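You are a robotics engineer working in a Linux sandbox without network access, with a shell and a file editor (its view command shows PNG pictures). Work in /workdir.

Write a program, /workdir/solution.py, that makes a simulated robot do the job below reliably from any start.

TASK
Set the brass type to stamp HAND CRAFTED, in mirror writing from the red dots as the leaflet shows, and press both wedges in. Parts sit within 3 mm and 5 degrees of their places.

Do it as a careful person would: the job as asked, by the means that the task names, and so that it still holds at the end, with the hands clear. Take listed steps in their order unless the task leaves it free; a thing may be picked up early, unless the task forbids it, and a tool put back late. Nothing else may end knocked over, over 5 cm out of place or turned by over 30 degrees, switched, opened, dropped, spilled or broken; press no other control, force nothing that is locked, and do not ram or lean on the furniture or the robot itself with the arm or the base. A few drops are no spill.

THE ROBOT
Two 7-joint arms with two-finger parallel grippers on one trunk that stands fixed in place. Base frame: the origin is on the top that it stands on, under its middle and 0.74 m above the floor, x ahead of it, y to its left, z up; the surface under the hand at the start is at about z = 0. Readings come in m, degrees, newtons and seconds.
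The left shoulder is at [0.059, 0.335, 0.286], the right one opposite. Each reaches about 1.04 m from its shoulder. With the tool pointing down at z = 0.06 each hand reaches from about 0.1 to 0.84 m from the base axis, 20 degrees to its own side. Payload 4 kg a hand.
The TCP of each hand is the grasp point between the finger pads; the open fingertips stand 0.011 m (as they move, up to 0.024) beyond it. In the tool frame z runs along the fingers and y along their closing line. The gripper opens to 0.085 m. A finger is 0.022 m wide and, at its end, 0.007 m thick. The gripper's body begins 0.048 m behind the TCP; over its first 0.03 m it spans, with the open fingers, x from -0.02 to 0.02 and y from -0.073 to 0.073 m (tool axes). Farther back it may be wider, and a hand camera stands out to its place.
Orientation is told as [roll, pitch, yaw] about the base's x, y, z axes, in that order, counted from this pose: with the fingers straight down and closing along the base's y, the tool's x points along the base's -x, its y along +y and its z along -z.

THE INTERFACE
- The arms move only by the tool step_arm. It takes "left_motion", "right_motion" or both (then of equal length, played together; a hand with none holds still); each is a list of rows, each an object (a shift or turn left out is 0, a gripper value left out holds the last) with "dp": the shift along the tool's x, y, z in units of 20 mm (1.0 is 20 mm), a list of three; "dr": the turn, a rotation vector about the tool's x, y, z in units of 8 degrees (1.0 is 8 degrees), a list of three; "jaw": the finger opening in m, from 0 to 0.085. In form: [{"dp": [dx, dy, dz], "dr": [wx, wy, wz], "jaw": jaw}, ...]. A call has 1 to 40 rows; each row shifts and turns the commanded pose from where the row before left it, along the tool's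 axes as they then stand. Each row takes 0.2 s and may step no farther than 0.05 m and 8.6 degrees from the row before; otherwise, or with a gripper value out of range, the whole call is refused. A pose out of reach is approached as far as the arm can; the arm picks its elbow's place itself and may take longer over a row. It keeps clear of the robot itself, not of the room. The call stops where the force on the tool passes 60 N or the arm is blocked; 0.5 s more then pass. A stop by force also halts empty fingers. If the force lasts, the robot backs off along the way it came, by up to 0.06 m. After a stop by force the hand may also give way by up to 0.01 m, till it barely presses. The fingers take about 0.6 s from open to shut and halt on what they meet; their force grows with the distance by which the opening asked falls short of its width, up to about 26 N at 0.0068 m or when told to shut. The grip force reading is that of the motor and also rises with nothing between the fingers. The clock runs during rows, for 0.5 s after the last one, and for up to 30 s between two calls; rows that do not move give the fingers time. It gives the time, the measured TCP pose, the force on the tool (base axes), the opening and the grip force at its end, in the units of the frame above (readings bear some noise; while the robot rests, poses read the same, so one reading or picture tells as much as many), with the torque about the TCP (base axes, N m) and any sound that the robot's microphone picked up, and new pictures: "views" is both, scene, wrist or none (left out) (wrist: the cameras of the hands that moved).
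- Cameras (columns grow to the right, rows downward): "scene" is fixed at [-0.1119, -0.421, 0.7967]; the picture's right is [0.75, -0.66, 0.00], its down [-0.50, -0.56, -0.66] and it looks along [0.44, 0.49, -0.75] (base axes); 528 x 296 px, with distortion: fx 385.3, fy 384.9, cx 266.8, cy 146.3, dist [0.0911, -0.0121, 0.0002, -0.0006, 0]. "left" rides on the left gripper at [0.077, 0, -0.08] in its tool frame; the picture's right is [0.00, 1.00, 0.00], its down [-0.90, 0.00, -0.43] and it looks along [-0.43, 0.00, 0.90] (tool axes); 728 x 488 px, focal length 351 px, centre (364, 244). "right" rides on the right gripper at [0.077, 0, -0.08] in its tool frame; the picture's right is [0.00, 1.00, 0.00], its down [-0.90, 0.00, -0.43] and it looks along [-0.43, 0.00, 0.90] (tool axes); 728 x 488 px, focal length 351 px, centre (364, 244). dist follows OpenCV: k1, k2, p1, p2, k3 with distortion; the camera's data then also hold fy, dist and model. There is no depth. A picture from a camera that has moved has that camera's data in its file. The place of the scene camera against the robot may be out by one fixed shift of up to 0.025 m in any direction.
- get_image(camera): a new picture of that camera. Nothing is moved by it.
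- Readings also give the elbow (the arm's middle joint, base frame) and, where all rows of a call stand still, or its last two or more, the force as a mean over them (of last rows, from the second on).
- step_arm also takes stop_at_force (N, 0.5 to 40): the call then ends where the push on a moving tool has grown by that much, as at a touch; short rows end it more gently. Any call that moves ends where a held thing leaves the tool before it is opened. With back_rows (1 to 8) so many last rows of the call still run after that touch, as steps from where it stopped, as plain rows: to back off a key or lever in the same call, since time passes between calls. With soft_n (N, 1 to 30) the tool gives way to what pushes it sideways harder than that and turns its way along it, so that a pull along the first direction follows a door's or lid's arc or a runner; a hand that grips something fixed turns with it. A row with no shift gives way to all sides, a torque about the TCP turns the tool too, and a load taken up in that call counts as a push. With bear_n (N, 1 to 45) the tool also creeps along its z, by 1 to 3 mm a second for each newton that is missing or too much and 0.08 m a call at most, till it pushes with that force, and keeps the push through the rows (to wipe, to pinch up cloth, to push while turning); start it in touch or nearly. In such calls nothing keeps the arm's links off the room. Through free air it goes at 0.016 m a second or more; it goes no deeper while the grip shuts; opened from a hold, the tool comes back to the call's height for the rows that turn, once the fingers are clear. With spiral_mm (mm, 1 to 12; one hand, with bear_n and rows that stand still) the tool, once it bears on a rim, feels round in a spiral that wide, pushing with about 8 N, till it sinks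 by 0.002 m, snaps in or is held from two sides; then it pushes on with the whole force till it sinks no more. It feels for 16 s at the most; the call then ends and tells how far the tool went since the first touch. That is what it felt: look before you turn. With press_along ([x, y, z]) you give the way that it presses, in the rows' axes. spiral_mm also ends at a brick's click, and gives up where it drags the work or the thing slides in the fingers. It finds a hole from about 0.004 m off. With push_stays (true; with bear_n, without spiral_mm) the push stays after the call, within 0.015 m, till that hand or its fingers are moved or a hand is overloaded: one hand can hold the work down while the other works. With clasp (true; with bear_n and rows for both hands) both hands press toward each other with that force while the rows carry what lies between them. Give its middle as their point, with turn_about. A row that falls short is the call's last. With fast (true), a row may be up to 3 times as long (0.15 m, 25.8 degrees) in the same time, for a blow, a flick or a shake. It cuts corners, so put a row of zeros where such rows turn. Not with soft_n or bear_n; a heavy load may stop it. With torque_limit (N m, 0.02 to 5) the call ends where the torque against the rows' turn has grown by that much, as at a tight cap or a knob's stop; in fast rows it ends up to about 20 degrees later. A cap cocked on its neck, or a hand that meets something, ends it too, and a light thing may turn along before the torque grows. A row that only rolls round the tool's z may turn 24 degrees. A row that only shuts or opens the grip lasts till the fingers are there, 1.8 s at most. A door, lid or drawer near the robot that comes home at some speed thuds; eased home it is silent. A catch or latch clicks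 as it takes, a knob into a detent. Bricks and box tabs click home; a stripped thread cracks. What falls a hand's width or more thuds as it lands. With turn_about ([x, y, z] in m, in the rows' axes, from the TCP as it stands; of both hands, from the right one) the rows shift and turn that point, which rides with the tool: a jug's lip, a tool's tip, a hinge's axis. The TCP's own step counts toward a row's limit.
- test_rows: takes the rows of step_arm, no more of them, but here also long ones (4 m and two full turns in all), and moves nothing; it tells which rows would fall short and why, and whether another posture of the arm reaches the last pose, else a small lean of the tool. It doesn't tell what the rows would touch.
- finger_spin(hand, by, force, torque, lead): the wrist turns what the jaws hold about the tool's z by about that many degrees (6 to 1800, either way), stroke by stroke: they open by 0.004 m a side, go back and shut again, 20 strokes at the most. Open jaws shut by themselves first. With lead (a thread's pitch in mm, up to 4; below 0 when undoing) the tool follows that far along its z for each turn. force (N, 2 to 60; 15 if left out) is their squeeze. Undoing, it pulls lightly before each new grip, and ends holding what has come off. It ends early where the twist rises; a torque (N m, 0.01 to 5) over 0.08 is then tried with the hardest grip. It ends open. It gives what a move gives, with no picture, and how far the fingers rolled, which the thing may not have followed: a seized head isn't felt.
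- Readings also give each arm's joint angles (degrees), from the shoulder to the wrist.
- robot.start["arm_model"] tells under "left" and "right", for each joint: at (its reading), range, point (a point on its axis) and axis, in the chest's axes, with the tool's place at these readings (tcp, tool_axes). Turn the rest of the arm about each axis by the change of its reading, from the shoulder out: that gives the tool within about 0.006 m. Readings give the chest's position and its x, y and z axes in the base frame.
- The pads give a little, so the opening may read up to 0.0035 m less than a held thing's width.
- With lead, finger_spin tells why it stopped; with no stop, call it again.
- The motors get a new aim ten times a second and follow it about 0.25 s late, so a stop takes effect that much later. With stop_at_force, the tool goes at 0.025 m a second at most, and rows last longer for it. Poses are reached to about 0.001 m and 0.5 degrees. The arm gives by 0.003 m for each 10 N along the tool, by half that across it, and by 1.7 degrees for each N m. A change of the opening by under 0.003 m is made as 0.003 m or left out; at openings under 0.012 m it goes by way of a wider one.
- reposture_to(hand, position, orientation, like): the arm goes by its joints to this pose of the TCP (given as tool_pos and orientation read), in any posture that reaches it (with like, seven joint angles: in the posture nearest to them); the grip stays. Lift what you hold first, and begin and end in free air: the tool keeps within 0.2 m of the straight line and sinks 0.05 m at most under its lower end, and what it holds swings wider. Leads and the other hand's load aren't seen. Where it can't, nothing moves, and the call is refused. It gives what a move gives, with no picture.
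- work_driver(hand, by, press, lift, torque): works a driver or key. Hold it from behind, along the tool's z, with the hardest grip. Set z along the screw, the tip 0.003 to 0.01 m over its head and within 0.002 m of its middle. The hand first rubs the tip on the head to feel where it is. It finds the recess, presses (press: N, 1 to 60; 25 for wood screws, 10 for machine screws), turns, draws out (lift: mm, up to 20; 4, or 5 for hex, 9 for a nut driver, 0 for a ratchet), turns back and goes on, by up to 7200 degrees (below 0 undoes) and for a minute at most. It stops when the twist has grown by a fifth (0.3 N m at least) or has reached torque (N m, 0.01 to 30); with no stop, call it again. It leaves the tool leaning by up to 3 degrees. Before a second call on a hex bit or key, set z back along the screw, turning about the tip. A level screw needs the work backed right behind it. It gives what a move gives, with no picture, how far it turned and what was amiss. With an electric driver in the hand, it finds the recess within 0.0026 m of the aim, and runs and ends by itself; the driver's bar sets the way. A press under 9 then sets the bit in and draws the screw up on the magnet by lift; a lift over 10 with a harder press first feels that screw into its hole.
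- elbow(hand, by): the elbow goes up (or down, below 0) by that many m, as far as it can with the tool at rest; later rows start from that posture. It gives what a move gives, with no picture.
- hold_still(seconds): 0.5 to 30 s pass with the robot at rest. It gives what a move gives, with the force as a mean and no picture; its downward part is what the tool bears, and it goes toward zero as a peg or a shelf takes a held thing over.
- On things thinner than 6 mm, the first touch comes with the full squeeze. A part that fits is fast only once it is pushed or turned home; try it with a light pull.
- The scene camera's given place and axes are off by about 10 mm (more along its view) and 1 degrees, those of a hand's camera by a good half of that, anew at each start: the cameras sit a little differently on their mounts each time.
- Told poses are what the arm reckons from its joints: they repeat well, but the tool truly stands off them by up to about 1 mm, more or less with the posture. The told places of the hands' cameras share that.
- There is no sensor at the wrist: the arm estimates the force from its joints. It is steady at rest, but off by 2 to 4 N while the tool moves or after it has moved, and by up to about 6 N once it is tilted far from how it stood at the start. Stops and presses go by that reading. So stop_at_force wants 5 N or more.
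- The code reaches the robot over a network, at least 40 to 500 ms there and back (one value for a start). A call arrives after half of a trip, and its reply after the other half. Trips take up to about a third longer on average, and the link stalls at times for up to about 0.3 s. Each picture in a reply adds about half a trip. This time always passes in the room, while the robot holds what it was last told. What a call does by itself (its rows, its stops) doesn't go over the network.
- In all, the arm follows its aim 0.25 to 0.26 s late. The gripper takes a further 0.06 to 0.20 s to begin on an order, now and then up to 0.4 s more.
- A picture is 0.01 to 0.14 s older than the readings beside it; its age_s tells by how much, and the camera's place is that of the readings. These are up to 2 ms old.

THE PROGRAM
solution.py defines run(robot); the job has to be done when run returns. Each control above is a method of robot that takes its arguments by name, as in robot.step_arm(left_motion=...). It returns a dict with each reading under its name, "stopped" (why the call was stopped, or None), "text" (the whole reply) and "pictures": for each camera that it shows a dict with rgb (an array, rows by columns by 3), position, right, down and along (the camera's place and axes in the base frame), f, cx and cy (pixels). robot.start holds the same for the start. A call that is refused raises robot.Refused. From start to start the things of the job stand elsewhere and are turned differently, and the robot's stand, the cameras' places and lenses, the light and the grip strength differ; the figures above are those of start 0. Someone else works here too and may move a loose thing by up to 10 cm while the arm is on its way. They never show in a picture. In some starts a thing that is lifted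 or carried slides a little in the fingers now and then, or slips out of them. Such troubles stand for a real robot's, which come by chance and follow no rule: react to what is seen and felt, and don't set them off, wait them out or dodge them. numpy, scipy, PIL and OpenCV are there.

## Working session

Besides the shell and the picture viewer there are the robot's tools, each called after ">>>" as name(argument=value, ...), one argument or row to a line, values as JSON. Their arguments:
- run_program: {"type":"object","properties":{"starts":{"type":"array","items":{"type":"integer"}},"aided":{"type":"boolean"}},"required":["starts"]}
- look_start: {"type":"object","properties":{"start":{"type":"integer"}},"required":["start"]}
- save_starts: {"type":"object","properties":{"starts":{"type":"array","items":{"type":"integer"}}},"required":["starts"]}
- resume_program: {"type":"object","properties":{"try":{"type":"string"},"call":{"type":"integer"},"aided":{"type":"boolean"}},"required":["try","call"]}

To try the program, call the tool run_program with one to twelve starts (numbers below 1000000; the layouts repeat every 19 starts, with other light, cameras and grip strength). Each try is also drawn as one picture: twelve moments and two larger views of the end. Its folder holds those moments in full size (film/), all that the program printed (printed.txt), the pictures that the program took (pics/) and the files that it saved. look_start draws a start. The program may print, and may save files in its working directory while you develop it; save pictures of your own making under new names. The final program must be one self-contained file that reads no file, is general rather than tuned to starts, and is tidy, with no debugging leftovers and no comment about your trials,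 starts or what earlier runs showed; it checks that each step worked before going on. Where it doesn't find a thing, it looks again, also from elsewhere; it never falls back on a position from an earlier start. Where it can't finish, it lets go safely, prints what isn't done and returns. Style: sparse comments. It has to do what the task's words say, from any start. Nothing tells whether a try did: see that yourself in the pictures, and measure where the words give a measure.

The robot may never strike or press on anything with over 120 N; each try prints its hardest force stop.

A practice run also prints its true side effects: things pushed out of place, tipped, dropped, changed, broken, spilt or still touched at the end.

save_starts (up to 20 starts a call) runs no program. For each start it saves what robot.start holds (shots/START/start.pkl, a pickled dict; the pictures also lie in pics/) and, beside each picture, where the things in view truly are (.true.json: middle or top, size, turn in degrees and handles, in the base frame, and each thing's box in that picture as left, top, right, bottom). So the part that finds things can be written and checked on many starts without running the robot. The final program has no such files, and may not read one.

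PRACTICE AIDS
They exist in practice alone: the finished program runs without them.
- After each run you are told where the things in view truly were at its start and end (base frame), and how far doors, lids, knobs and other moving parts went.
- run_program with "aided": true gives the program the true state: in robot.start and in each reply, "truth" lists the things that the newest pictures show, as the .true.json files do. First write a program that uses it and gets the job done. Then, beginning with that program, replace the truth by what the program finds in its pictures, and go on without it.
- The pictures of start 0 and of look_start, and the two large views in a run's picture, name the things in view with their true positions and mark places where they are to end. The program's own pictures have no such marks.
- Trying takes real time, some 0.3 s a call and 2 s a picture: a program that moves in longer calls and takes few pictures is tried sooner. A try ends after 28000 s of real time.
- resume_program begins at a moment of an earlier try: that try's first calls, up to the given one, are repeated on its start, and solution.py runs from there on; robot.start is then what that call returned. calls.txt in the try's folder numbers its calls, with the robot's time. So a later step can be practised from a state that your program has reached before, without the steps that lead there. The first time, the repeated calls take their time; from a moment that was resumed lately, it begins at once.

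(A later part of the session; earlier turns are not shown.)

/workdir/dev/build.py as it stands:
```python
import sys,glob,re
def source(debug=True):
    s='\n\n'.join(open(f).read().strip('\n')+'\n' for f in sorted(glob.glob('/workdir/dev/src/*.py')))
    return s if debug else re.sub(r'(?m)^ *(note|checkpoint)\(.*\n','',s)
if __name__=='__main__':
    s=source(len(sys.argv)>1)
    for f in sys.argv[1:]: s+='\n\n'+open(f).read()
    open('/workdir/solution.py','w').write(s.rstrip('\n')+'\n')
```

```bash
cd /workdir && cat dev/src/50_scene.py dev/src/60_mover.py dev/src/30_hand.py
```

```text
# ---------------------------------------------------------------- what lies where

# Until the holder has been seen, wall and shelf are taken to be as near as they can be.
TIGHTEST_STAND = (280, 115, HOLDER_TOP)


class Scene:
    def __init__(self):
        self.parts, self.filled, self.whites = [], [0, 0], {}
        self.lead, self.holder_lost = None, False
        self.centre_on(frame(TIGHTEST_STAND, turn(Z * -90)))

    def centre_on(self, holder):
        self.holder, self.board = holder, frame(np.r_[holder[:2, 3], BOARD_TOP], turn(Z * -90))

    def slot(self, row, index):
        """The part that belongs at this place of a row, with the row pushed up against the dot's end."""
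        kind, end = (*ROWS[row], WEDGE)[index], SLOT_LENGTH / 2 - sum(WIDTHS[letter] for letter in ROWS[row][:index])
        half = BODIES[kind].half
        x = (end - SLOT_LENGTH / 2) / 2 if kind == WEDGE else end - half[0]
        return Part(kind, BODIES[kind], self.holder @ frame((x, ROW_Y[row], half[2] - SLOT_DEPTH)))

    def next_slot(self, row):
        return self.slot(row, self.filled[row]).pose

    @property
    def fixed(self):
        return [self.slot(row, index) for row, count in enumerate(self.filled) for index in range(count)]

    def contents(self):
        return [carry(inverse(self.holder), part.hull()) for part in self.fixed]

    def forget(self, part):
        self.parts, self.lead = [other for other in self.parts if other is not part], part.place

    def is_complete(self):
        """Whether the loose parts that are known can fill what is left of the rows."""
        wanted = collections.Counter(kind for text, count in zip(ROWS, self.filled) for kind in (*text, WEDGE)[count:])
        known = collections.Counter(part.kind for part in self.parts if part.detail)
        missing = wanted - known
        return not missing[WEDGE] and sum(missing.values()) <= known[BRASS]

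    def furniture(self):
        """Leaflet, walls, shelf, the things beside the board, and the robot's own camera mast."""
        room = frame(self.board[:3, 3] * (1, 1, 0))
        return [solid((0, -450, 0), (200, 450, 330), 12, room @ frame((152, 0, 0), turn(Y * 35))),
                solid((420, -2000, 0), (900, 2000, 2000), 25, room),
                solid((-2000, -900, 0), (2000, -610, 2000), 25, room),
                solid((65, -2000, 655), (900, 2000, 2000), 30, room),
                solid((-200, 410, 0), (900, 2000, 45), 10, room),
                solid((0, 0, 0), (0, 0, 60), 60), solid((-110, -26, 90), (72, 26, 130), 10),
                solid((-25, -18, 0), (20, 18, 1000), 15)]

    def ground(self, margin, ignore=None):
        return [solid((-2000, -2000, -100), (2000, 2000, 0), margin),
                solid(*BOARD.points[[0, 6]], margin, self.board), solid(*HOLDER.points[[0, 6]], margin, self.holder)
                ] + [(part.pose, part.half, margin + 0.5) for part in self.parts + self.fixed if part is not ignore]

    def hazard(self, places):
        """How much harm a part could do by falling from these places; the spare letters must stay as they are."""
        harm = np.maximum(places[:, 2] - 75, 0) / 40
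        for k, (pose, half, _) in enumerate(self.ground(0)[2:3 + len(self.parts)]):
            kind = self.parts[k - 1].kind if k else None
            weight = 2 if kind is None else 12 if kind in GLYPHS and kind not in ''.join(ROWS) else 0.7
            away = box_distance(places * (1, 1, 0) + Z * pose[2, 3], pose, half)
            harm += weight * np.clip((42 - away) / 28, 0, 1)
        return harm

    def level(self, place):
        """Height of what a part at this place rests on."""
        x, y, _ = np.abs(carry(inverse(self.holder), place))
        if x < HOLDER.half[0] and y < HOLDER.half[1]:
            return HOLDER_TOP - SLOT_DEPTH * (x < SLOT_LENGTH / 2 and abs(y - ROW_Y[0]) < 3)
        return BOARD_TOP * (np.abs(carry(inverse(self.board), place)[:2]) < BOARD.half[:2]).all()

    def levels(self, view, pixel):
        found = [z for z in (HOLDER_TOP, HOLDER_TOP - SLOT_DEPTH, BOARD_TOP, 0)
                 if self.level(view.on_level(pixel, z + 9)) == z]
        return found or [0]

    def fit_board(self, views):
        def tracer(pose, reach):
            return [(view, *view.trace(pose, edges, reach, rising=True)) for view in views
                    for edges in [BOARD_RIM[[view.slant(spot) < 1.5 for spot in carry(pose, BOARD_RIM.mean(1))]]]]

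        fits = [fit_edges(tracer, self.board, (15, 15, 0, 0, 0, 2), reaches) for reaches in ((5, 3), (24, 12, 6, 3))]
        self.board = max(fits, key=lambda fit: fit[1])[0]

    def refit_holder(self, view, poses=(), body=None):
        """Puts the holder where this picture has it; a body at these poses may be in the way."""
        view.hidden = view.fingers | view.cover([part.hull() for part in self.fixed]
                                                + [carry(pose, body.points) for pose in poses], 4)
        holder, share = fit_edges(holder_tracer(view), self.holder, (2, 2, 0, 0, 0, 1), (6, 3, 2))
        note('holder', holder[:3, 3] - self.holder[:3, 3], round(share, 2))
        view.hidden = view.fingers
        if share < 0.4:
            self.holder_lost = True
            raise Trouble('the holder is not where it was')
        self.holder = holder

    def prepare(self, view):
        """Takes out the colour cast and hides what is known already."""
        if view.arm not in self.whites:
            pixels = view.project(carry(self.board, lattice(*BOARD.half[:2] - 20, 10).reshape(-1, 3)))
            self.whites[view.arm] = np.median(view.sample(view.rgb, pixels[view.shows(pixels)]), 0)
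        view.balance(self.whites[view.arm])
        view.hidden = view.fingers | view.cover([part.hull() for part in self.fixed], 4)

    def on_bench(self, view, pixels):
        """Whether a patch of brass or wood colour lies on the board or on the green top, and fits a few parts."""
        place = view.on_level(pixels.mean(0), BOARD_TOP)
        if not 30 < len(pixels) / view.scale(place) ** 2 < 3000 or view.slant(place) > 1.5:
            return False
        if self.level(place):
            return True
        ring = pixels[(pixels @ COMPASS.T).argmax(0)] + 5 * view.scale(place) * COMPASS
        return np.sum(view.shows(ring) & (view.sample(view.redness, ring) < -0.06)) > 0.4 * view.shows(ring).sum()

    def detect(self, view):
        """The parts in a picture, and the mask of all that looks like one."""
        found, warm = [], np.zeros(view.grey.shape, bool)
        for pixels in blobs((cv2.blur(view.warmth, (3, 3)) > 0.11) & ~view.hidden):
            if self.on_bench(view, pixels):
                warm[pixels[:, 1], pixels[:, 0]] = True
                found += max((read_glyphs(view, pixels, level) for level in self.levels(view, pixels.mean(0))),
                             key=lambda parts: sum(part.fit for part in parts))
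        dots = [carry(self.holder, dot + corners((-3, -3, 0), (3, 3, 0))) for dot in DOTS]
        taken = view.cover([part.hull() for part in found] + dots, 4) | self.board_sides(view) & (view.warmth < 0.45)
        wood = cv2.blur(view.redness - 0.43 * view.warmth, (5, 5)) > 0
        for kind, mask in ((WEDGE, wood), (BRASS, ~wood)):
            for pixels in blobs(warm & mask & ~taken):
                warmth = view.warmth[pixels[:, 1], pixels[:, 0]]
                others = (taken | warm) * (1 - marked(view, pixels))
                found += self.loose(view, pixels[warmth >= 0.55 * np.median(warmth)], others, kind)
        return found, warm

    def board_sides(self, view):
        eye = carry(inverse(self.board), view.eye)
        strips = [carry(self.board, np.r_[ends, ends - Z * BOARD_TOP]) for ends in BOARD_RIM
                  if np.cross(eye - ends[0], ends[1] - ends[0])[2] > 0]
        return view.cover([strip for strip in strips if max(map(view.slant, strip)) < 3], 3)

    def loose(self, view, pixels, others, kind):
        area = len(pixels) / view.scale(view.on_level(pixels.mean(0), BOARD_TOP)) ** 2 if len(pixels) else 0
        if area < 90:
            return []
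        part, miss, level = min(((*match_outline(view, pixels, others, level, kind), level)
                                 for level in self.levels(view, pixels.mean(0))), key=lambda trial: trial[1])
        if miss > 1.3 and area > 650:
            spread = pixels - pixels.mean(0)
            first = spread @ np.linalg.svd(spread, full_matrices=False)[2][0] > 0
            return [part for half in (first, ~first)
                    for part in self.loose(view, pixels[half], others + marked(view, pixels[~half]), kind)]
        return [study([view], part, level)[0] if part.detail else part]

    def observe(self, view):
        """Brings the list of loose parts up to date with a new picture, and returns what that shows."""
        holder = find_holder(view, self.contents())
        if holder is not None and max(apart(holder, self.holder)) > 8:
            note('HOLDER MOVED', holder[:3, 3])
            self.holder = level_holder(holder)
        self.prepare(view)
        found, warm = self.detect(view)
        fresh = found[:]
        for old in self.parts[:]:
            near = [new for new in fresh if view.gap(new.place, old.place) < 11]
            if near and max(new.worth() for new in near) < 0.7 * old.worth():
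                fresh = [new for new in fresh if new not in near]
            elif near or view.shows(view.project(old.hull())).all() and view.slant(old.place) < 1.2 \
                    and not view.sample(warm * np.float32(1), view.project(old.place + DISC / 2)).mean() > 0.5:
                self.parts.remove(old)
        known = [part for part in self.parts + fresh if part.detail]
        self.parts = [part for part in self.parts + fresh
                      if part.detail or all(np.linalg.norm(part.place - other.place) > 22 for other in known)]
        return found
# ---------------------------------------------------------------- planning moves

CARRY_HEIGHT = 62.0
Move = collections.namedtuple('Move', 'cost arm index pose hover joints')


class Mover:
    """Picks the arm and its posture for a move. Costs are counted in seconds, more or less."""

    def __init__(self, robot, scene):
        self.robot, self.scene = robot, scene
        self.arms = [Arm(robot, side) for side in ('left', 'right')]
        self.random, self.doubt = np.random.default_rng(0), 0.0
        self.parking = {}
        for arm in self.arms:
            pose = tool_pose(arm.base + (320, 0, 210), 180)
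            self.parking[arm] = pose, arm.solve(pose[None], arm.seeds([pose])[0, :1])[0][0]

    def other(self, arm):
        return self.arms[arm is self.arms[0]]

    def pillar(self, arm):
        return [solid(arm.base, arm.base + Z * 286, 62), solid(arm.base + Z * 286, arm.base + Z * 286, 92)]

    def tall_things(self, arm, other_joints):
        other = self.other(arm)
        poses, links = other.links(other_joints[None])
        balls = np.r_[np.c_[links[0], ARM_RADII], np.c_[carry(poses[0], HAND_BALLS[:, :3]), HAND_BALLS[:, 3]]]
        return (self.scene.furniture() + self.pillar(other) + [solid((-20, -73, -75), (20, 73, 24), 20, poses[0])]
                + [solid(ball[:3], ball[:3], ball[3] + 20) for ball in balls])

    def postures(self, arm, poses, hovers, near):
        """The cheapest posture at each hover from which the hand can go straight down to its pose."""
        seeds = arm.seeds(poses)
        count = seeds.shape[1]
        low, low_ok = arm.solve(np.repeat(poses, count, 0), seeds.reshape(-1, 7))
        high, high_ok = arm.solve(np.repeat(hovers, count, 0), low)
        things = self.tall_things(arm, self.parking[self.other(arm)][1])
        room = np.minimum(*(clearances(arm.links(joints)[1], ARM_RADII, things).min(1) for joints in (low, high)))
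        costs = (np.abs(high - np.repeat(near, count, 0)).max(1) / 30 + np.abs(high[:, 2]) / 15 + (30 - room) / 8
                 + np.maximum(25 - np.abs(low[:, 5]), 0) / 4 + np.maximum(60 - low[:, 3], 0) / 8
                 + np.maximum(np.abs(low[:, 6]) - 155, 0) / 4)
        in_front = np.repeat(carry_each(poses, WRIST[None])[:, 0, 0] > arm.base[0] + 10, count)
        usable = low_ok & high_ok & in_front & (np.abs(high - low).max(1) < 25) & (room > 0)
        costs = np.where(usable, costs, np.inf).reshape(-1, count)
        return high.reshape(-1, count, 7)[np.arange(len(poses)), costs.argmin(1)], costs.min(1)

    def choose(self, poses, costs, opening, rises=0.0, arms=None, ignore=None, then=None):
        """The best of these tool poses that keeps clear of everything, or None. Each may have one to follow."""
        poses = np.array(poses).reshape(-1, 4, 4)
        hovers = shifted(poses, Z * np.broadcast_to(rises, len(poses))[:, None])
        points, radii = hand_balls(opening, 4 if np.any(rises) else 100)
        room = clearances(carry_each(poses, points), radii, self.scene.ground(1.5, ignore))
        costs = np.where(room.min(1) > 0, costs + np.maximum(5 - room[:, 3:].min(1, initial=5), 0), np.inf)
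        costs = costs + self.doubt * self.random.random(len(poses))
        points, radii = hand_balls(opening, 100)
        moves = []
        for arm in arms or self.arms:
            things = self.tall_things(arm, self.parking[self.other(arm)][1]) + self.pillar(arm)
            room = np.min([clearances(carry_each(stage, points), radii, things).min(1)
                           for stage in (poses, (poses + hovers) / 2, hovers)], 0)
            totals = np.where(room > 0, costs + np.maximum(15 - room, 0) / 4, np.inf)
            picks = np.argsort(totals)[:min(np.isfinite(totals).sum(), 100)]
            if len(picks):
                joints, extra = self.postures(arm, poses[picks], hovers[picks], np.tile(arm.joints, (len(picks), 1)))
                if then is not None:
                    extra += self.postures(arm, then[picks], shifted(then[picks], Z * 40), joints)[1]
                totals = totals[picks] + extra + 3 * (not self.is_parked(self.other(arm)))
                k = totals.argmin()
                moves.append(Move(totals[k], arm, picks[k], poses[picks[k]], hovers[picks[k]], joints[k]))
        return min((move for move in moves if np.isfinite(move.cost)), key=lambda move: move.cost, default=None)

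    def burden(self, arm, stops):
        """The time that a way takes, and what it would cost if the load fell on the way."""
        total = 0
        for a, b in zip([arm.joints] + stops, stops):
            places = carry_each(arm.forward(np.linspace(a, b, 12))[0], arm.load.mean(0, keepdims=True))[:, 0]
            seconds = 0.7 + np.abs(b - a).max() / 20
            total += seconds * (1 + self.scene.hazard(places).mean())
        return total

    def ways(self, arm, goal):
        """Lists of postures that lead to the goal: direct, with the hand on a set course, then roundabout."""
        shares = np.linspace(0, 1, max(int(np.abs(goal - arm.joints).max() / 40) + 3, 4))[1:-1, None]
        start, end = arm.forward(np.array([arm.joints, goal]))[0][:, :3, 3]
        aside = turn(Z * heading(end - start)) @ Y
        ways, bulges = [[goal]], (0, 45, -45, 90, -90) if len(arm.load) else (0,)
        for arch, early, late in itertools.product((0, 30, 70, 120), bulges, bulges):
            places = (start + (end - start) * shares + arch * np.sin(np.pi * shares) ** 0.5 * Z
                      + np.interp(shares, np.linspace(0, 1, 4), (0, early, late, 0)) * aside)
            ways.append([*arm.bend_to(places, arm.joints + (goal - arm.joints) * shares), goal])
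        yield from sorted(ways, key=lambda stops: self.burden(arm, stops)) if len(arm.load) else ways
        for spread, shares in ((8, [0.5]), (15, [0.5]), (12, [0.15, 0.5, 0.85]), (25, [0.5]), (25, [0.2, 0.5, 0.8])):
            for _ in range(60):
                detour = self.random.normal(0, spread, 7) * (1, 1, 1, 1, 0.5, 0.5, 1)
                yield [arm.joints + (goal - arm.joints) * share + detour for share in shares] + [goal]

    def route(self, arm, goal):
        things = self.tall_things(arm, self.other(arm).joints)
        low_things = things + self.pillar(arm) + self.scene.ground(10)
        points, radii = hand_balls(arm.opening, 100, arm.load)

        def room(joints):
            poses, links = arm.links(joints)
            return np.c_[clearances(carry_each(poses, points), radii, low_things), clearances(links, ARM_RADII, things),
                         joints - arm.limits[:, 0] - 4, arm.limits[:, 1] - 4 - joints]

        def is_clear(a, b):
            joints = np.linspace(a, b, int(np.abs(b - a).max() / 4) + 2)
            places = arm.forward(joints)[0][:, :3, 3]
            bow = np.linalg.norm(places - np.linspace(places[0], places[-1], len(places)), axis=1).max()
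            return bow < 150 and places[[0, -1], 2].min() - places[:, 2].min() < 35 and (room(joints) > least).all()

        least = np.minimum(room(np.array([arm.joints, goal])).min(0), 0) - 2
        for stops in self.ways(arm, goal):
            if (room(np.array(stops)) > least).all() and all(map(is_clear, [arm.joints] + stops, stops)):
                return stops
        raise Trouble('there is no clear way for the %s arm' % arm.side)

    def leg(self, arm, joints, pose=None):
        """Turns the joints evenly to a posture; a leg that the robot refuses is halved."""
        pose = arm.forward(joints[None])[0][0] if pose is None else pose
        if np.abs(joints - arm.joints).max() < 8:
            arm.slide(pose)
        else:
            try:
                arm.repose(pose, joints)
            except self.robot.Refused:
                self.leg(arm, (arm.joints + joints) / 2)
                self.leg(arm, joints, pose)
        if arm.stopped or max(apart(arm.pose, pose)) > 4:
            raise Trouble(arm.stopped or 'the %s hand fell short' % arm.side)

    def travel(self, arm, pose, joints):
        for stop in self.route(arm, joints)[:-1]:
            self.leg(arm, stop)
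        self.leg(arm, joints, pose)

    def is_parked(self, arm):
        return np.abs(arm.joints - self.parking[arm][1]).max() < 9

    def park(self, arm):
        if not self.is_parked(arm):
            self.travel(arm, *self.parking[arm])

    def draw_back(self, arm):
        out = (arm.pose[:3, 3] - arm.base) * (1, 1, 0)
        arm.slide(frame(arm.base + out * min(1, 330 / np.linalg.norm(out)) + Z * 210, arm.pose[:3, :3]))

    def go(self, move):
        self.park(self.other(move.arm))
        self.travel(move.arm, move.hover, move.joints)

    def look_at(self, point, distance, yaw=None, insist=0.03, slant=27, arms=None, opening=40):
        """A picture of a point, taken as nearly as possible with this yaw of the hand and at this slant."""
        poses, costs = [], []
        for angle, pitch, lean, aside, farther in itertools.product(range(0, 360, 15), (0, 20, -15), (0, -12),
                                                                    (0, -25, 25), (1, 1.2)):
            if abs(slant + lean + pitch - 25.5) < 22:
                pose = tool_pose((0, 0, 0), (yaw or 0) + angle, pitch)
                ray = turn(Z * ((yaw or 0) + angle + aside)) @ turn(Y * -(slant + lean)) @ -Z
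                poses.append(shifted(pose, point - distance * farther * ray - carry(pose, CAMERA_MOUNT[:3, 3])))
                costs.append(abs(wrap(angle + aside)) * insist * (yaw is not None)
                             + abs(pitch) / 8 - lean / 4 + abs(aside) / 12 + 12 * (farther - 1))
        high = carry_each(np.array(poses), hand_balls(opening, 100)[0])[..., 2].min(1) > CARRY_HEIGHT - 8
        move = self.choose(poses, np.where(high, costs, np.inf), opening, arms=arms)
        if move is None:
            raise Trouble('no camera can be brought to look there')
        self.go(move)
        return move.arm.look(opening)
# ---------------------------------------------------------------- the hand and the arm

PAD_HALF = 11.0
WRIST = np.array([0, 0, -309.5])
CAMERA_MOUNT = frame((77, 0, -80), turn(Y * -25.5) @ turn(Z * 90))
HAND_BALLS = np.array([(0, 0, z, 40) for z in (-85, -110, -140, -180, -220, -260)]
                      + [(50, y, -172, 28) for y in (-22, 22)] + [(80, 0, -88, 30), (50, 0, -110, 22)], float)
ARM_RADII = np.array([50] * 3 + [52] * 2 + [48] * 3 + [45] * 2, float)


def finger_reach(opening):
    return np.sqrt(57.5 ** 2 - (opening / 2 - 5.5) ** 2) - 33.2


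def finger_boxes(opening):
    tip, inner = finger_reach(opening), opening / 2
    steps = ((PAD_HALF, 7.5, 0, 38), (9, 13, 15, 38), (19, 16, 37, 75), (12, 35, 43, 75))
    return [((-wide, side * inner, tip - back), (wide, side * (inner + thick), tip - front))
            for wide, thick, front, back in steps for side in (-1, 1)]


def hand_balls(opening, spacing, load=np.zeros((0, 3))):
    points = np.concatenate([skin(*box, spacing * (1 + k // 2 / 2)) for k, box in enumerate(finger_boxes(opening))]
                            + [load])
    return np.r_[points, HAND_BALLS[:, :3]], np.r_[np.zeros(len(points)), HAND_BALLS[:, 3]]


def line(start, goal, stride=30.0):
    step = np.r_[goal[:3, 3] - start[:3, 3], turn_of(goal @ inverse(start))]
    count = int(max(np.linalg.norm(step[:3]) / stride, np.linalg.norm(step[3:]) / 6)) + 1
    return [nudged(start, step * (k + 1) / count) for k in range(count)]


class Arm:
    def __init__(self, robot, side):
        self.robot, self.side = robot, side
        start = robot.start
        model = start['arm_model'][side]
        chest = frame(np.array(start['chest position']) * 1000, np.array(start['chest axes']).T)
        self.zero, self.limits = np.array(model['at']), np.array(model['range'])
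        self.pivots = carry(chest, np.array(model['point']) * 1000)
        self.axes = np.array(model['axis']) @ chest[:3, :3].T
        self.rest = chest @ frame(np.array(model['tcp']) * 1000, np.array(model['tool_axes']).T)
        self.base = self.pivots[0] * (1, 1, 0)
        self.sign = 1 if self.base[1] > 0 else -1
        self.mount, self.load, self.snapped = CAMERA_MOUNT, np.zeros((0, 3)), False
        self.read(start)
        self.aim = self.pose

    def read(self, reply):
        roll, pitch, yaw = reply[self.side + '_orientation']
        self.pose = tool_pose(np.array(reply[self.side + '_tool_pos']) * 1000, yaw, pitch, roll)
        self.joints = np.array(reply[self.side + '_joint angles'])
        self.opening = reply[self.side + '_opening'] * 1000
        self.force = np.array(reply[self.side + '_wrist_force'])
        self.stopped = reply['stopped']
        self.snapped |= 'snap' in str(reply.get('heard'))

    def forward(self, joints):
        """Tool poses, joint places and joint axes for many sets of joint angles."""
        turns = Rotation.from_rotvec((np.radians(joints - self.zero)[..., None] * self.axes).reshape(-1, 3))
        turns = turns.as_matrix().reshape(-1, 7, 3, 3)
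        chain = np.tile(np.eye(4), (len(turns), 1, 1))
        pivots, axes = np.zeros((2, len(turns), 7, 3))
        for k in range(7):
            pivots[:, k] = chain[:, :3, :3] @ self.pivots[k] + chain[:, :3, 3]
            axes[:, k] = chain[:, :3, :3] @ self.axes[k]
            chain[:, :3, :3] = chain[:, :3, :3] @ turns[:, k]
            chain[:, :3, 3] = pivots[:, k] - chain[:, :3, :3] @ self.pivots[k]
        return chain @ self.rest, pivots, axes

    def links(self, joints):
        """Tool poses and the middles of the balls that stand for the arm."""
        poses, pivots, axes = self.forward(joints)
        shoulder, elbow, wrist = (pivots[:, k] for k in (1, 3, 5))
        return poses, np.stack([shoulder + (elbow - shoulder) * share for share in (0.35, 0.55, 0.75)]
                               + [elbow + axes[:, 3] * side for side in (-25, 25)]
                               + [elbow + (wrist - elbow) * share for share in (0.25, 0.5, 0.75)]
                               + [wrist + axes[:, 5] * side for side in (-15, 15)], 1)

    def solve(self, goals, joints):
        """Joint angles that reach the goals, with the third joint as given, and whether they are of use."""
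        joints, free = joints.copy(), [0, 1, 3, 4, 5, 6]
        for _ in range(16):
            poses, pivots, axes = self.forward(joints)
            wrists = carry_each(poses, WRIST[None])
            miss = np.c_[(carry_each(goals, WRIST[None]) - wrists)[:, 0] / 300,
                         Rotation.from_matrix(goals[:, :3, :3] @ poses[:, :3, :3].swapaxes(1, 2)).as_rotvec()]
            slopes = np.concatenate([np.cross(axes, wrists - pivots) / 300, axes], 2)[:, free]
            step = np.linalg.solve(slopes @ slopes.swapaxes(1, 2) + 1e-4 * np.eye(6), slopes @ miss[..., None])
            joints[:, free] += np.clip(np.degrees(step[..., 0]), -30, 30)
        joints = wrap(joints)
        inside = (joints > self.limits[:, 0] + 4) & (joints < self.limits[:, 1] - 4)
        return joints, (np.linalg.norm(miss, axis=1) < 0.003) & inside.all(1) & (np.abs(joints[:, 5]) > 10)

    def bend_to(self, places, joints):
        """The postures next to these that put the tool at the height of these places, and as near them as can be."""
        weights = np.array([0.15, 0.15, 1])
        for _ in range(8):
            poses, pivots, axes = self.forward(joints)
            slopes = np.cross(axes, poses[:, None, :3, 3] - pivots) * weights
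            misses = (places - poses[:, :3, 3]) * weights
            pull = np.linalg.solve(slopes.swapaxes(1, 2) @ slopes + 4000 * np.eye(3), misses[..., None])
            joints = np.clip(joints + np.degrees(slopes @ pull)[..., 0], *(self.limits + (7, -7)).T)
        return joints

    def seeds(self, goals):
        """First guesses for each goal, with the elbow swung both ways and the wrist bent both ways."""
        guesses = []
        for goal in goals:
            bearing = heading(carry(goal, WRIST) - self.base)
            roll = 180 + self.sign * (bearing - tool_angles(goal)[0])
            guesses.append([(0.75 * swing - self.sign * bearing, 25, swing, 110, 0, bend, wrap(roll))
                            for swing in (0, 25, -25, 50, -50) for bend in (50, -30)])
        return np.array(guesses)

    def play(self, path, jaw=None, settle=1, **options):
        steps = [inverse(a) @ b for a, b in zip([self.aim] + path, path)]
        rows = [{'dp': (step[:3, 3] / 20).tolist(), 'dr': (turn_of(step) / 8).tolist()} for step in steps]
        rows += [{} for _ in range(settle)]
        if jaw is not None:
            rows[0]['jaw'] = float(jaw) / 1000
        reply = self.robot.step_arm(**{self.side + '_motion': rows}, **options)
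        self.read(reply)
        self.aim = self.pose if self.stopped else (path or [self.aim])[-1]
        return reply

    def slide(self, goal, stride=30.0, **options):
        self.play(line(self.aim, goal, stride), **options)

    def lift(self, height, **options):
        self.slide(shifted(self.aim, Z * height), **options)

    def jaws(self, opening):
        self.play([], jaw=opening)

    def repose(self, pose, joints):
        yaw, pitch, roll = tool_angles(pose)
        self.read(self.robot.reposture_to(hand=self.side, position=(pose[:3, 3] / 1000).tolist(),
                                          orientation=[roll, pitch, yaw], like=joints.tolist()))
        self.aim = self.pose if self.stopped else pose

    def look(self, opening=None):
        if opening and abs(opening - self.opening) > 5:
            self.jaws(opening)
        return View(self.play([], views='wrist')['pictures'][self.side], self)
```

```bash
cd /workdir && python3 dev/build.py dev/rec.py && python3 -c "import solution" && wc solution.py
```

```text
 1595  9400 79727 solution.py
```

>>> run_program(
  starts=[1,3],
  aided=true,
)

```text
start 1: the program ran to its end; ended at 1158 s after 619 calls; force stops 0; side effects: none; picture: runs/016_start1/film.png
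truly, at the start (base frame, m): diamond type block middle [0.2, 0.195, 0.023], turned -144.0 degrees; letter a type block middle [0.167, 0.034, 0.011], turned 153.0 degrees; letter n type block middle [0.223, -0.225, 0.023], turned -166.0 degrees; letter d type block middle [0.165, -0.067, 0.008], turned 83.0 degrees; diamond type block middle [0.252, 0.284, 0.023], turned -128.0 degrees; letter c type block middle [0.24, 0.212, 0.023], turned 99.0 degrees; letter r type block middle [0.229, -0.037, 0.023], turned 176.0 degrees; letter a type block middle [0.297, 0.106, 0.023], turned 15.0 degrees; letter t type block middle [0.194, -0.178, 0.023], turned 2.0 degrees; letter e type block middle [0.173, 0.143, 0.011], turned -26.0 degrees; letter d type block middle [0.239, 0.031, 0.023], turned -17.0 degrees; locking wedge middle [0.328, -0.109, 0.018], turned 126.0 degrees; locking wedge middle [0.202, 0.108, 0.018], turned -85.0 degrees; type leaflet middle [0.621, 0.007, 0.133], turned -89.0 degrees; letter p type block middle [0.29, -0.156, 0.023], turned -90.0 degrees; type holder middle [0.33, 0.015, 0.022], turned -90.0 degrees
truly, at the end (base frame, m): diamond type block middle [0.352, -0.028, 0.034], turned 90.0 degrees; letter h type block middle [0.352, -0.012, 0.034], turned -90.0 degrees; letter a type block middle [0.308, -0.003, 0.034], turned -90.0 degrees; letter n type block middle [0.352, 0.015, 0.034], turned -90.0 degrees; letter d type block middle [0.23, -0.006, 0.02], turned 99.0 degrees; diamond type block middle [0.352, 0.044, 0.034], turned 90.0 degrees; letter c type block middle [0.308, -0.031, 0.034], turned -90.0 degrees; letter r type block middle [0.308, -0.017, 0.034], turned -90.0 degrees; letter a type block middle [0.352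, 0.001, 0.034], turned -90.0 degrees; letter f type block middle [0.174, -0.256, 0.006], turned 96.0 degrees; letter t type block middle [0.194, -0.178, 0.023], turned 2.0 degrees; letter e type block middle [0.173, 0.143, 0.011], turned -26.0 degrees; letter d type block middle [0.352, 0.028, 0.034], turned -90.0 degrees; locking wedge middle [0.352, 0.061, 0.033], turned 90.0 degrees; locking wedge middle [0.202, 0.108, 0.018], turned -84.0 degrees; letter b type block middle [0.29, 0.282, 0.023], turned -90.0 degrees
row CRAFTED is not set and wedged: the parts could not be made ready

start 3: the program ran to its end; ended at 2781 s after 1528 calls; force stops 0; side effects: none; picture: runs/016_start3/film.png
truly, at the start (base frame, m): diamond type block middle [0.342, 0.36, 0.023], turned -56.0 degrees; letter h type block middle [0.273, -0.227, 0.023], turned -138.0 degrees; letter a type block middle [0.193, 0.07, 0.023], turned 47.0 degrees; letter n type block middle [0.293, -0.025, 0.023], turned 62.0 degrees; letter d type block middle [0.155, 0.031, 0.023], turned 73.0 degrees; diamond type block middle [0.252, 0.391, 0.023], turned -137.0 degrees; letter c type block middle [0.289, 0.374, 0.023], turned 73.0 degrees; letter r type block middle [0.129, -0.047, 0.011], turned 102.0 degrees; letter a type block middle [0.354, 0.181, 0.023], turned 104.0 degrees; letter f type block middle [0.359, 0.058, 0.023], turned -127.0 degrees; letter t type block middle [0.117, 0.083, 0.006], turned -167.0 degrees; letter e type block middle [0.346, -0.089, 0.023], turned 127.0 degrees; letter d type block middle [0.189, 0.202, 0.023], turned -109.0 degrees; locking wedge middle [0.192, 0.019, 0.018], turned -177.0 degrees; locking wedge middle [0.279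, 0.239, 0.018], turned 53.0 degrees; type leaflet middle [0.559, 0.026, 0.133], turned -93.0 degrees
truly, at the end (base frame, m): diamond type block middle [0.302, 0.022, 0.034], turned -90.0 degrees; letter h type block middle [0.302, 0.038, 0.034], turned -90.0 degrees; letter a type block middle [0.302, 0.051, 0.034], turned -90.0 degrees; letter n type block middle [0.302, 0.065, 0.034], turned 90.0 degrees; letter d type block middle [0.302, 0.078, 0.034], turned -90.0 degrees; diamond type block middle [0.302, 0.094, 0.034], turned 90.0 degrees; letter c type block middle [0.258, 0.019, 0.034], turned -90.0 degrees; letter r type block middle [0.258, 0.032, 0.034], turned -90.0 degrees; letter a type block middle [0.258, 0.046, 0.034], turned -90.0 degrees; letter f type block middle [0.258, 0.059, 0.034], turned -90.0 degrees; letter t type block middle [0.258, 0.071, 0.034], turned -90.0 degrees; letter e type block middle [0.258, 0.084, 0.034], turned -90.0 degrees; letter d type block middle [0.258, 0.097, 0.034], turned -90.0 degrees; locking wedge middle [0.302, 0.111, 0.033], turned 90.0 degrees; locking wedge middle [0.258, 0.111, 0.035], turned -90.0 degrees; letter b type block middle [0.24, 0.332, 0.023], turned -90.0 degrees
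row CRAFTED is not set and wedged: the holder is not to be seen
```

```bash
cd /workdir && for s in 1 3; do echo == $s; grep -E "TROUBLE|STOP|HEARD|REFUSED|MOVED" runs/016_start$s/dbg.txt | cut -c1-170 | head -50; done
```

```text
== 1
== 3
88 STOP stopped (right hand): the held thing left the tool; the commanded pose is now the measured one
88 TROUBLE stopped (right hand): the held thing left the tool; the commanded pose is now the measured one
118 STOP stopped (right hand): the held thing left the tool; the commanded pose is now the measured one
118 TROUBLE stopped (right hand): the held thing left the tool; the commanded pose is now the measured one
131 TROUBLE there is no clear way for the right arm
166 STOP stopped in row 3 (left hand): the held thing left the tool; the commanded pose is now the measured one
166 TROUBLE the letter N slipped
542 TROUBLE there is no clear way for the left arm
557 TROUBLE there is no clear way for the left arm
571 TROUBLE there is no clear way for the left arm
585 TROUBLE there is no clear way for the left arm
599 TROUBLE there is no clear way for the left arm
637 TROUBLE the holder is not where it was
660 TROUBLE the holder is not where it was
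685 TROUBLE the holder is not where it was
710 TROUBLE the holder is not where it was
731 TROUBLE the holder is not where it was
756 TROUBLE the holder is not where it was
843 REFUSED it found no way there; nothing moved
872 TROUBLE the holder is not where it was
909 TROUBLE the holder is not to be seen
939 TROUBLE the holder is not to be seen
967 TROUBLE the holder is not to be seen
995 TROUBLE the holder is not to be seen
1023 TROUBLE the holder is not to be seen
1053 TROUBLE the holder is not to be seen
1086 TROUBLE the holder is not to be seen
1114 TROUBLE the holder is not to be seen
1142 TROUBLE the holder is not to be seen
1170 TROUBLE the holder is not to be seen
1198 TROUBLE the holder is not to be seen
1230 TROUBLE the holder is not to be seen
1260 TROUBLE the holder is not to be seen
1290 TROUBLE the holder is not to be seen
1320 TROUBLE the holder is not to be seen
1350 TROUBLE the holder is not to be seen
1378 TROUBLE the holder is not to be seen
1406 TROUBLE the holder is not to be seen
1436 TROUBLE the holder is not to be seen
1469 TROUBLE the holder is not to be seen
1498 TROUBLE the holder is not to be seen
1526 TROUBLE the holder is not to be seen
```

```bash
cd /workdir && tail -60 runs/016_start1/dbg.txt | cut -c1-170
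```

```text
337 ---- t 663.8 [7, 3] 1 cpu 44
340 study brass [231.1  -6.3  20. ] [-1.  0.  0.] fit 0.71 0.21
340 inspected F ('brass', array([231.1,  -6.3,  20. ]), array([-1.,  0.,  0.]), 0.71)
351 ---- t 687.4 [7, 3] 1 cpu 48
354 study brass [230.7  -6.7  20. ] [-1.  0.  0.] fit 0.64 0.18
354 inspected F ('brass', array([230.7,  -6.7,  20. ]), array([-1.,  0.,  0.]), 0.64)
365 ---- t 711.7 [7, 3] 1 cpu 53
368 study brass [230.9  -6.4  20. ] [-1.  0.  0.] fit 0.67 0.14
368 inspected F ('brass', array([230.9,  -6.4,  20. ]), array([-1.,  0.,  0.]), 0.67)
379 ---- t 736.2 [7, 3] 1 cpu 57
382 study brass [230.2  -6.7  20. ] [-1. -0.  0.] fit 0.65 0.19
382 inspected F ('brass', array([230.2,  -6.7,  20. ]), array([-1., -0.,  0.]), 0.65)
393 ---- t 761.0 [7, 3] 1 cpu 62
396 study brass [230.9  -6.9  20. ] [-1. -0.  0.] fit 0.67 0.17
396 inspected F ('brass', array([230.9,  -6.9,  20. ]), array([-1., -0.,  0.]), 0.67)
407 ---- t 785.2 [7, 3] 1 cpu 67
410 study brass [230.8  -6.8  20. ] [-1. -0.  0.] fit 0.63 0.14
410 inspected F ('brass', array([230.8,  -6.8,  20. ]), array([-1., -0.,  0.]), 0.63)
421 ---- t 809.8 [7, 3] 1 cpu 71
424 study brass [230.8  -6.4  20. ] [-1.  -0.1  0. ] fit 0.63 0.13
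424 inspected F ('brass', array([230.8,  -6.4,  20. ]), array([-1. , -0.1,  0. ]), 0.63)
435 ---- t 833.3 [7, 3] 1 cpu 76
438 study brass [230.9  -7.   20. ] [-1.  -0.1  0. ] fit 0.66 0.16
438 inspected F ('brass', array([230.9,  -7. ,  20. ]), array([-1. , -0.1,  0. ]), 0.66)
449 ---- t 858.3 [7, 3] 1 cpu 80
452 study brass [231.2  -6.8  20. ] [-1.  -0.1  0. ] fit 0.67 0.17
452 inspected F ('brass', array([231.2,  -6.8,  20. ]), array([-1. , -0.1,  0. ]), 0.67)
464 ---- t 883.9 [7, 3] 1 cpu 85
467 study brass [230.2  -6.8  20. ] [-1.  -0.1  0. ] fit 0.64 0.14
467 inspected F ('brass', array([230.2,  -6.8,  20. ]), array([-1. , -0.1,  0. ]), 0.64)
478 ---- t 908.4 [7, 3] 1 cpu 90
481 study brass [231.   -6.5  20. ] [-1.  -0.1  0. ] fit 0.66 0.15
481 inspected F ('brass', array([231. ,  -6.5,  20. ]), array([-1. , -0.1,  0. ]), 0.66)
492 ---- t 932.8 [7, 3] 1 cpu 95
495 study brass [230.7  -6.8  20. ] [-1.  -0.1  0. ] fit 0.68 0.19
495 inspected F ('brass', array([230.7,  -6.8,  20. ]), array([-1. , -0.1,  0. ]), 0.68)
506 ---- t 957.0 [7, 3] 1 cpu 100
509 study brass [231.2  -6.4  20. ] [-1.  -0.1  0. ] fit 0.64 0.15
509 inspected F ('brass', array([231.2,  -6.4,  20. ]), array([-1. , -0.1,  0. ]), 0.64)
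520 ---- t 981.2 [7, 3] 1 cpu 104
523 study brass [230.2  -7.2  20. ] [-1.  -0.1  0. ] fit 0.68 0.19
523 inspected F ('brass', array([230.2,  -7.2,  20. ]), array([-1. , -0.1,  0. ]), 0.68)
534 ---- t 1005.8 [7, 3] 1 cpu 109
537 study brass [231.   -6.8  20. ] [-1.  -0.1  0. ] fit 0.67 0.17
537 inspected F ('brass', array([231. ,  -6.8,  20. ]), array([-1. , -0.1,  0. ]), 0.67)
548 ---- t 1030.5 [7, 3] 1 cpu 114
551 study brass [230.5  -6.7  20. ] [-1.  -0.1  0. ] fit 0.69 0.21
551 inspected F ('brass', array([230.5,  -6.7,  20. ]), array([-1. , -0.1,  0. ]), 0.69)
562 ---- t 1054.6 [7, 3] 1 cpu 118
565 study brass [231.2  -6.6  20. ] [-1.  -0.1  0. ] fit 0.64 0.14
565 inspected F ('brass', array([231.2,  -6.6,  20. ]), array([-1. , -0.1,  0. ]), 0.64)
576 ---- t 1079.5 [7, 3] 1 cpu 123
579 study brass [230.7  -6.9  20. ] [-1.  -0.1  0. ] fit 0.68 0.17
579 inspected F ('brass', array([230.7,  -6.9,  20. ]), array([-1. , -0.1,  0. ]), 0.68)
590 ---- t 1103.6 [7, 3] 1 cpu 128
593 study brass [231.2  -6.5  20. ] [-1.  -0.1  0. ] fit 0.70 0.18
593 inspected F ('brass', array([231.2,  -6.5,  20. ]), array([-1. , -0.1,  0. ]), 0.7)
604 ---- t 1128.1 [7, 3] 1 cpu 133
607 study brass [230.3  -6.8  20. ] [-1.  -0.2  0. ] fit 0.69 0.19
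607 inspected F ('brass', array([230.3,  -6.8,  20. ]), array([-1. , -0.2,  0. ]), 0.69)
```

```bash
cd /workdir && grep -v "^[0-9]* \(holder\|grip\|down\|slid\|set\)" runs/016_start1/dbg.txt | head -70 | cut -c1-170 | tail -52; sed -n 300,352p runs/016_start1/trace.txt | cut -c1-170
```

```text
168 inspected wedge ('wedge', array([ 328.8, -109.5,   18. ]), array([ 0.6, -0.8,  0. ]), 0.69)
183 ---- t 364.5 [6, 0] 0 cpu 19
189 study wedge [ 431.  -128.5   22.5] [0. 0. 1.] fit 0.76 0.66
191 study wedge [ 430.9 -128.3   22.5] [0. 0. 1.] fit 0.77 0.58
191 inspected wedge ('wedge', array([ 430.9, -128.3,   22.5]), array([0., 0., 1.]), 0.77)
206 ---- t 411.8 [7, 0] 0 cpu 21
210 press 69.9 0.1 False
211 press 69.0 4.5 False
212 press 68.8 11.1 False
213 press 67.6 16.1 True
214 press 67.5 22.3 True
217 ---- t 427.8 [7, 0] 1 cpu 21
221 inspected C ('C', array([239.6, 212.3,  23. ]), array([0., 0., 1.]), 0.98)
236 ---- t 465.2 [7, 1] 1 cpu 22
239 inspected R ('R', array([229.2, -36.3,  23. ]), array([0., 0., 1.]), 0.98)
257 ---- t 500.3 [7, 2] 1 cpu 24
260 inspected A ('A', array([167.1,  34.9,  11. ]), array([0., 0., 1.]), 0.99)
275 ---- t 538.8 [7, 3] 1 cpu 25
282 study brass [166.4 -67.9   8. ] [ 1.  -0.1  0. ] fit 0.76 0.76
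284 study brass [164.9 -68.    8. ] [-1.   0.1  0. ] fit 0.73 0.55
284 inspected F ('brass', array([164.9, -68. ,   8. ]), array([-1. ,  0.1,  0. ]), 0.73)
295 ---- t 584.5 [7, 3] 1 cpu 30
298 study brass [230.9 -27.5  20. ] [-1.   0.1  0. ] fit 0.74 0.23
298 inspected F ('brass', array([230.9, -27.5,  20. ]), array([-1. ,  0.1,  0. ]), 0.74)
309 ---- t 616.1 [7, 3] 1 cpu 35
312 study brass [230.4  -6.4  20. ] [-1.   0.1  0. ] fit 0.68 0.17
312 inspected F ('brass', array([230.4,  -6.4,  20. ]), array([-1. ,  0.1,  0. ]), 0.68)
323 ---- t 640.4 [7, 3] 1 cpu 39
326 study brass [230.1  -6.7  20. ] [-1.  0.  0.] fit 0.65 0.14
326 inspected F ('brass', array([230.1,  -6.7,  20. ]), array([-1.,  0.,  0.]), 0.65)
337 ---- t 663.8 [7, 3] 1 cpu 44
340 study brass [231.1  -6.3  20. ] [-1.  0.  0.] fit 0.71 0.21
340 inspected F ('brass', array([231.1,  -6.3,  20. ]), array([-1.,  0.,  0.]), 0.71)
351 ---- t 687.4 [7, 3] 1 cpu 48
354 study brass [230.7  -6.7  20. ] [-1.  0.  0.] fit 0.64 0.18
354 inspected F ('brass', array([230.7,  -6.7,  20. ]), array([-1.,  0.,  0.]), 0.64)
365 ---- t 711.7 [7, 3] 1 cpu 53
368 study brass [230.9  -6.4  20. ] [-1.  0.  0.] fit 0.67 0.14
368 inspected F ('brass', array([230.9,  -6.4,  20. ]), array([-1.,  0.,  0.]), 0.67)
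379 ---- t 736.2 [7, 3] 1 cpu 57
382 study brass [230.2  -6.7  20. ] [-1. -0.  0.] fit 0.65 0.19
382 inspected F ('brass', array([230.2,  -6.7,  20. ]), array([-1., -0.,  0.]), 0.65)
393 ---- t 761.0 [7, 3] 1 cpu 62
396 study brass [230.9  -6.9  20. ] [-1. -0.  0.] fit 0.67 0.17
396 inspected F ('brass', array([230.9,  -6.9,  20. ]), array([-1., -0.,  0.]), 0.67)
407 ---- t 785.2 [7, 3] 1 cpu 67
410 study brass [230.8  -6.8  20. ] [-1. -0.  0.] fit 0.63 0.14
410 inspected F ('brass', array([230.8,  -6.8,  20. ]), array([-1., -0.,  0.]), 0.63)
421 ---- t 809.8 [7, 3] 1 cpu 71
424 study brass [230.8  -6.4  20. ] [-1.  -0.1  0. ] fit 0.63 0.13
424 inspected F ('brass', array([230.8,  -6.4,  20. ]), array([-1. , -0.1,  0. ]), 0.63)
435 ---- t 833.3 [7, 3] 1 cpu 76
300 602.2 step l [230.7 -27.   92.5] [ 0  0 -5] q [ 64  29   0 113   0  37 120] o 24.1 F [-1  1 -2]   
301 605.0 step l [231.2 -27.6  41.9] [ 0  0 -5] q [ 64  36   0 115   1  29 119] o 24.1 F [0 0 0]   
302 606.1 step l [231.2 -27.6  42. ] [ 0  0 -5] q [ 64  36   0 115   1  29 119] o 13.3 F [0 0 1] | letter d [ 1.  0. 22.] t90  
303 607.3 step l [230.7 -27.   92.8] [ 0  0 -5] q [ 64  29   0 113   0  37 120] o 13.3 F [ 0  1 -1] | letter d [ 1.  1. 22.] t90  
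304 609.2 step l [230.8  -6.6  92.1] [ 0  0 -5] q [ 62  28  -1 117   1  35 121] o 13.3 F [ 0  0 -1] | letter d [ 1.  1. 22.] t90  
305 610.4 step l [230.4  -6.5  61.9] [ 0  0 -5] q [ 62  32  -1 118   1  30 121] o 13.3 F [ 0  0 -2] | letter d [ 0.  0. 22.] t90  
306 612.2 step l [230.6  -6.9  42. ] [ 0  0 -5] q [ 62  34  -1 119   2  26 120] o 13.3 F [-1  2  2] | letter d [ 1.  1. 22.] t90  
307 613.2 step l [230.6  -6.9  42. ] [ 0  0 -5] q [ 62  34  -1 119   2  26 120] o 13.3 F [ 0  1 -1] | letter d [ 1.  1. 22.] t90  
308 614.8 step l [230.6  -6.9  42. ] [ 0  0 -5] q [ 62  34  -1 119   2  26 120] o 19.9 F [-1  1 -1] | letter d [ 1.  1. 22.] t90  
309 616.1 step l [230.2  -6.6  92.2] [ 0  0 -5] q [ 63  28   0 117   0  35 121] o 19.9 F [-1  0 -2]   
310 618.2 repo l [188.4 -10.7  97.7] [0 0 5] q [ 69  26   0 119   0  35 105] o 19.9 F [ 0  0 -1]   
311 619.4 step l [188.4 -10.6  97.5] [0 0 5] q [ 69  26   0 119   0  35 105] o 39.9 F [ 0  0 -1]   
312 620.3 step l [188.4 -10.7  97.6] [0 0 5] q [ 69  26   0 119   0  35 105] o 39.9 F [ 0  0 -1]   
313 625.3 repo l [230.5  -6.1  92. ] [ 0  0 -4] q [ 62  28  -1 117   1  35 120] o 39.9 F [-2  0  0]   
314 626.6 step l [230.4  -6.1  92. ] [ 0  0 -4] q [ 62  28  -1 117   1  35 120] o 24.1 F [-2  0  0]   
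315 629.5 step l [230.2  -6.7  41.8] [ 0  0 -4] q [ 62  34  -1 119   2  26 119] o 24.1 F [0 2 1]   
316 630.7 step l [230.3  -6.8  41.9] [ 0  0 -4] q [ 62  34  -1 119   2  26 119] o 13.3 F [0 1 1] | letter d [ 0.  1. 22.] t90  
317 632.0 step l [230.   -6.   92.5] [ 0  0 -4] q [ 63  28  -1 117   1  35 120] o 13.3 F [-1 -1 -2] | letter d [ 1. -0. 22.] t90  
318 633.7 step l [231.   -6.9  91.9] [ 0  0 -4] q [ 62  28  -1 117   1  35 120] o 13.3 F [-1 -1 -2] | letter d [ 1.  1. 22.] t90  
319 634.8 step l [230.3  -5.9  61.9] [ 0  0 -4] q [ 62  32  -1 119   1  30 120] o 13.3 F [-1  0 -2] | letter d [ 0.  1. 22.] t90  
320 636.5 step l [230.6  -6.7  42.1] [ 0  0 -4] q [ 62  34  -1 119   2  26 119] o 13.3 F [-1  0  3] | letter d [ 1.  1. 22.] t90  
321 637.6 step l [230.6  -6.8  42.1] [ 0  0 -4] q [ 62  34  -1 119   2  26 119] o 13.3 F [ 0 -1  0] | letter d [ 1.  1. 22.] t90  
322 639.1 step l [230.6  -6.8  42. ] [ 0  0 -4] q [ 62  34  -1 119   2  26 119] o 19.9 F [ 0 -1  0] | letter d [ 1.  1. 22.] t90  
323 640.4 step l [230.5  -6.6  92.9] [ 0  0 -4] q [ 63  28  -1 117   1  35 120] o 19.9 F [-1  0 -1]   
324 642.5 repo l [188.8 -11.9  98.3] [0 0 6] q [ 69  26   0 119   0  35 104] o 19.9 F [ 0  1 -1]   
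325 643.6 step l [188.9 -11.8  98.3] [0 0 6] q [ 69  26   0 119   0  35 104] o 39.9 F [ 0  1 -1]   
326 644.5 step l [188.9 -11.8  98.3] [0 0 6] q [ 69  26   0 119   0  35 104] o 39.9 F [ 0  1 -1]   
327 649.6 repo l [230.   -6.2  92. ] [ 0  0 -3] q [ 63  28   0 117   0  35 119] o 39.9 F [-1  0 -2]   
328 650.7 step l [230.2  -6.5  92.1] [ 0  0 -3] q [ 63  28   0 117   0  35 119] o 24.1 F [-1  0 -2]   
329 653.5 step l [229.9  -6.6  42. ] [ 0  0 -3] q [ 62  34  -1 119   1  26 118] o 24.1 F [-1  0 -1]   
330 654.6 step l [230.   -6.6  42.1] [ 0  0 -3] q [ 62  34  -1 119   1  26 118] o 13.3 F [-2  0 -1] | letter d [ 0.  1. 22.] t90  
331 655.9 step l [229.7  -7.1  92.4] [ 0  0 -3] q [ 63  28   0 117   0  35 119] o 13.3 F [-1  1 -2] | letter d [ 1.  1. 22.] t90  
332 657.6 step l [230.7  -6.5  92.3] [ 0  0 -3] q [ 63  28   0 117   0  35 119] o 13.3 F [-1  2 -2] | letter d [ 1.  0. 22.] t90  
333 658.6 step l [230.4  -5.7  62.1] [ 0  0 -3] q [ 63  32   0 119   1  30 119] o 13.3 F [-1  2  0] | letter d [ 0.  1. 22.] t90  
334 660.4 step l [230.8  -6.4  42.1] [ 0  0 -2] q [ 62  34  -1 119   1  26 119] o 13.3 F [0 2 5] | letter d [-0.  0. 22.] t90  
335 661.4 step l [230.7  -6.4  42.1] [ 0  0 -3] q [ 62  34  -1 119   1  26 119] o 13.3 F [-1  2  1] | letter d [-0.  0. 22.] t90  
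336 662.5 step l [230.7  -6.4  42. ] [ 0  0 -3] q [ 62  34  -1 119   1  26 119] o 19.9 F [-1  1  1] | letter d [-0.  0. 22.] t90  
337 663.8 step l [230.7  -6.5  92.5] [ 0  0 -2] q [ 63  28   0 117   0  35 119] o 19.9 F [-2  0 -2]   
338 665.9 repo l [188.9 -11.8  97.7] [0 0 7] q [ 69  26   0 119   0  35 104] o 19.9 F [ 0  1 -2]   
339 666.9 step l [189.  -11.7  97.7] [0 0 7] q [ 69  26   0 119   0  35 104] o 39.9 F [ 1  1 -2]   
340 667.8 step l [189.  -11.7  97.7] [0 0 7] q [ 69  26   0 119   0  35 104] o 39.9 F [ 1  1 -2]   
341 673.0 repo l [231.4  -6.6  92. ] [ 0  0 -2] q [ 63  28   0 117   0  35 119] o 39.9 F [-1  0 -2]   
342 674.1 step l [231.1  -6.6  92. ] [ 0  0 -2] q [ 63  28   0 117   0  35 119] o 24.1 F [-1  0 -2]   
343 677.0 step l [231.4  -6.4  42. ] [ 0  0 -2] q [ 62  34   0 119   1  26 118] o 24.1 F [0 0 0]   
344 678.2 step l [231.4  -6.4  42. ] [ 0  0 -2] q [ 62  34  -1 119   1  26 118] o 13.3 F [0 0 0] | letter d [ 1.  0. 22.] t90  
345 679.5 step l [230.9  -6.1  92. ] [ 0  0 -2] q [ 63  28   0 117   0  35 119] o 13.3 F [ 0  0 -2] | letter d [ 1.  1. 22.] t90  
346 681.2 step l [230.9  -6.1  91.9] [ 0  0 -2] q [ 63  28   0 117   0  35 119] o 13.3 F [ 0  0 -2] | letter d [ 1.  1. 22.] t90  
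347 682.3 step l [230.3  -6.3  62. ] [ 0  0 -2] q [ 63  32   0 118   0  30 118] o 13.3 F [-2  1 -1] | letter d [ 0.  1. 22.] t90  
348 684.0 step l [231.   -7.2  41.9] [ 0  0 -2] q [ 63  34   0 119   1  26 118] o 13.3 F [-1  1  2] | letter d [ 1.  1. 22.] t90  
349 685.1 step l [230.9  -7.   41.9] [ 0  0 -2] q [ 63  34   0 119   1  27 118] o 13.3 F [-1  1  0] | letter d [ 1.  1. 22.] t90  
350 686.1 step l [230.9  -7.   41.8] [ 0  0 -2] q [ 63  34   0 119   1  27 118] o 19.9 F [-1  1  0] | letter d [ 1.  1. 22.] t90  
351 687.4 step l [230.1  -6.5  92.6] [ 0  0 -2] q [ 63  28   0 117   0  36 119] o 19.9 F [ 0  1 -2]   
352 689.5 repo l [189.7 -12.7  97.7] [0 0 8] q [ 70  26   1 119   0  35 103] o 19.9 F [ 0  2 -3]   
```

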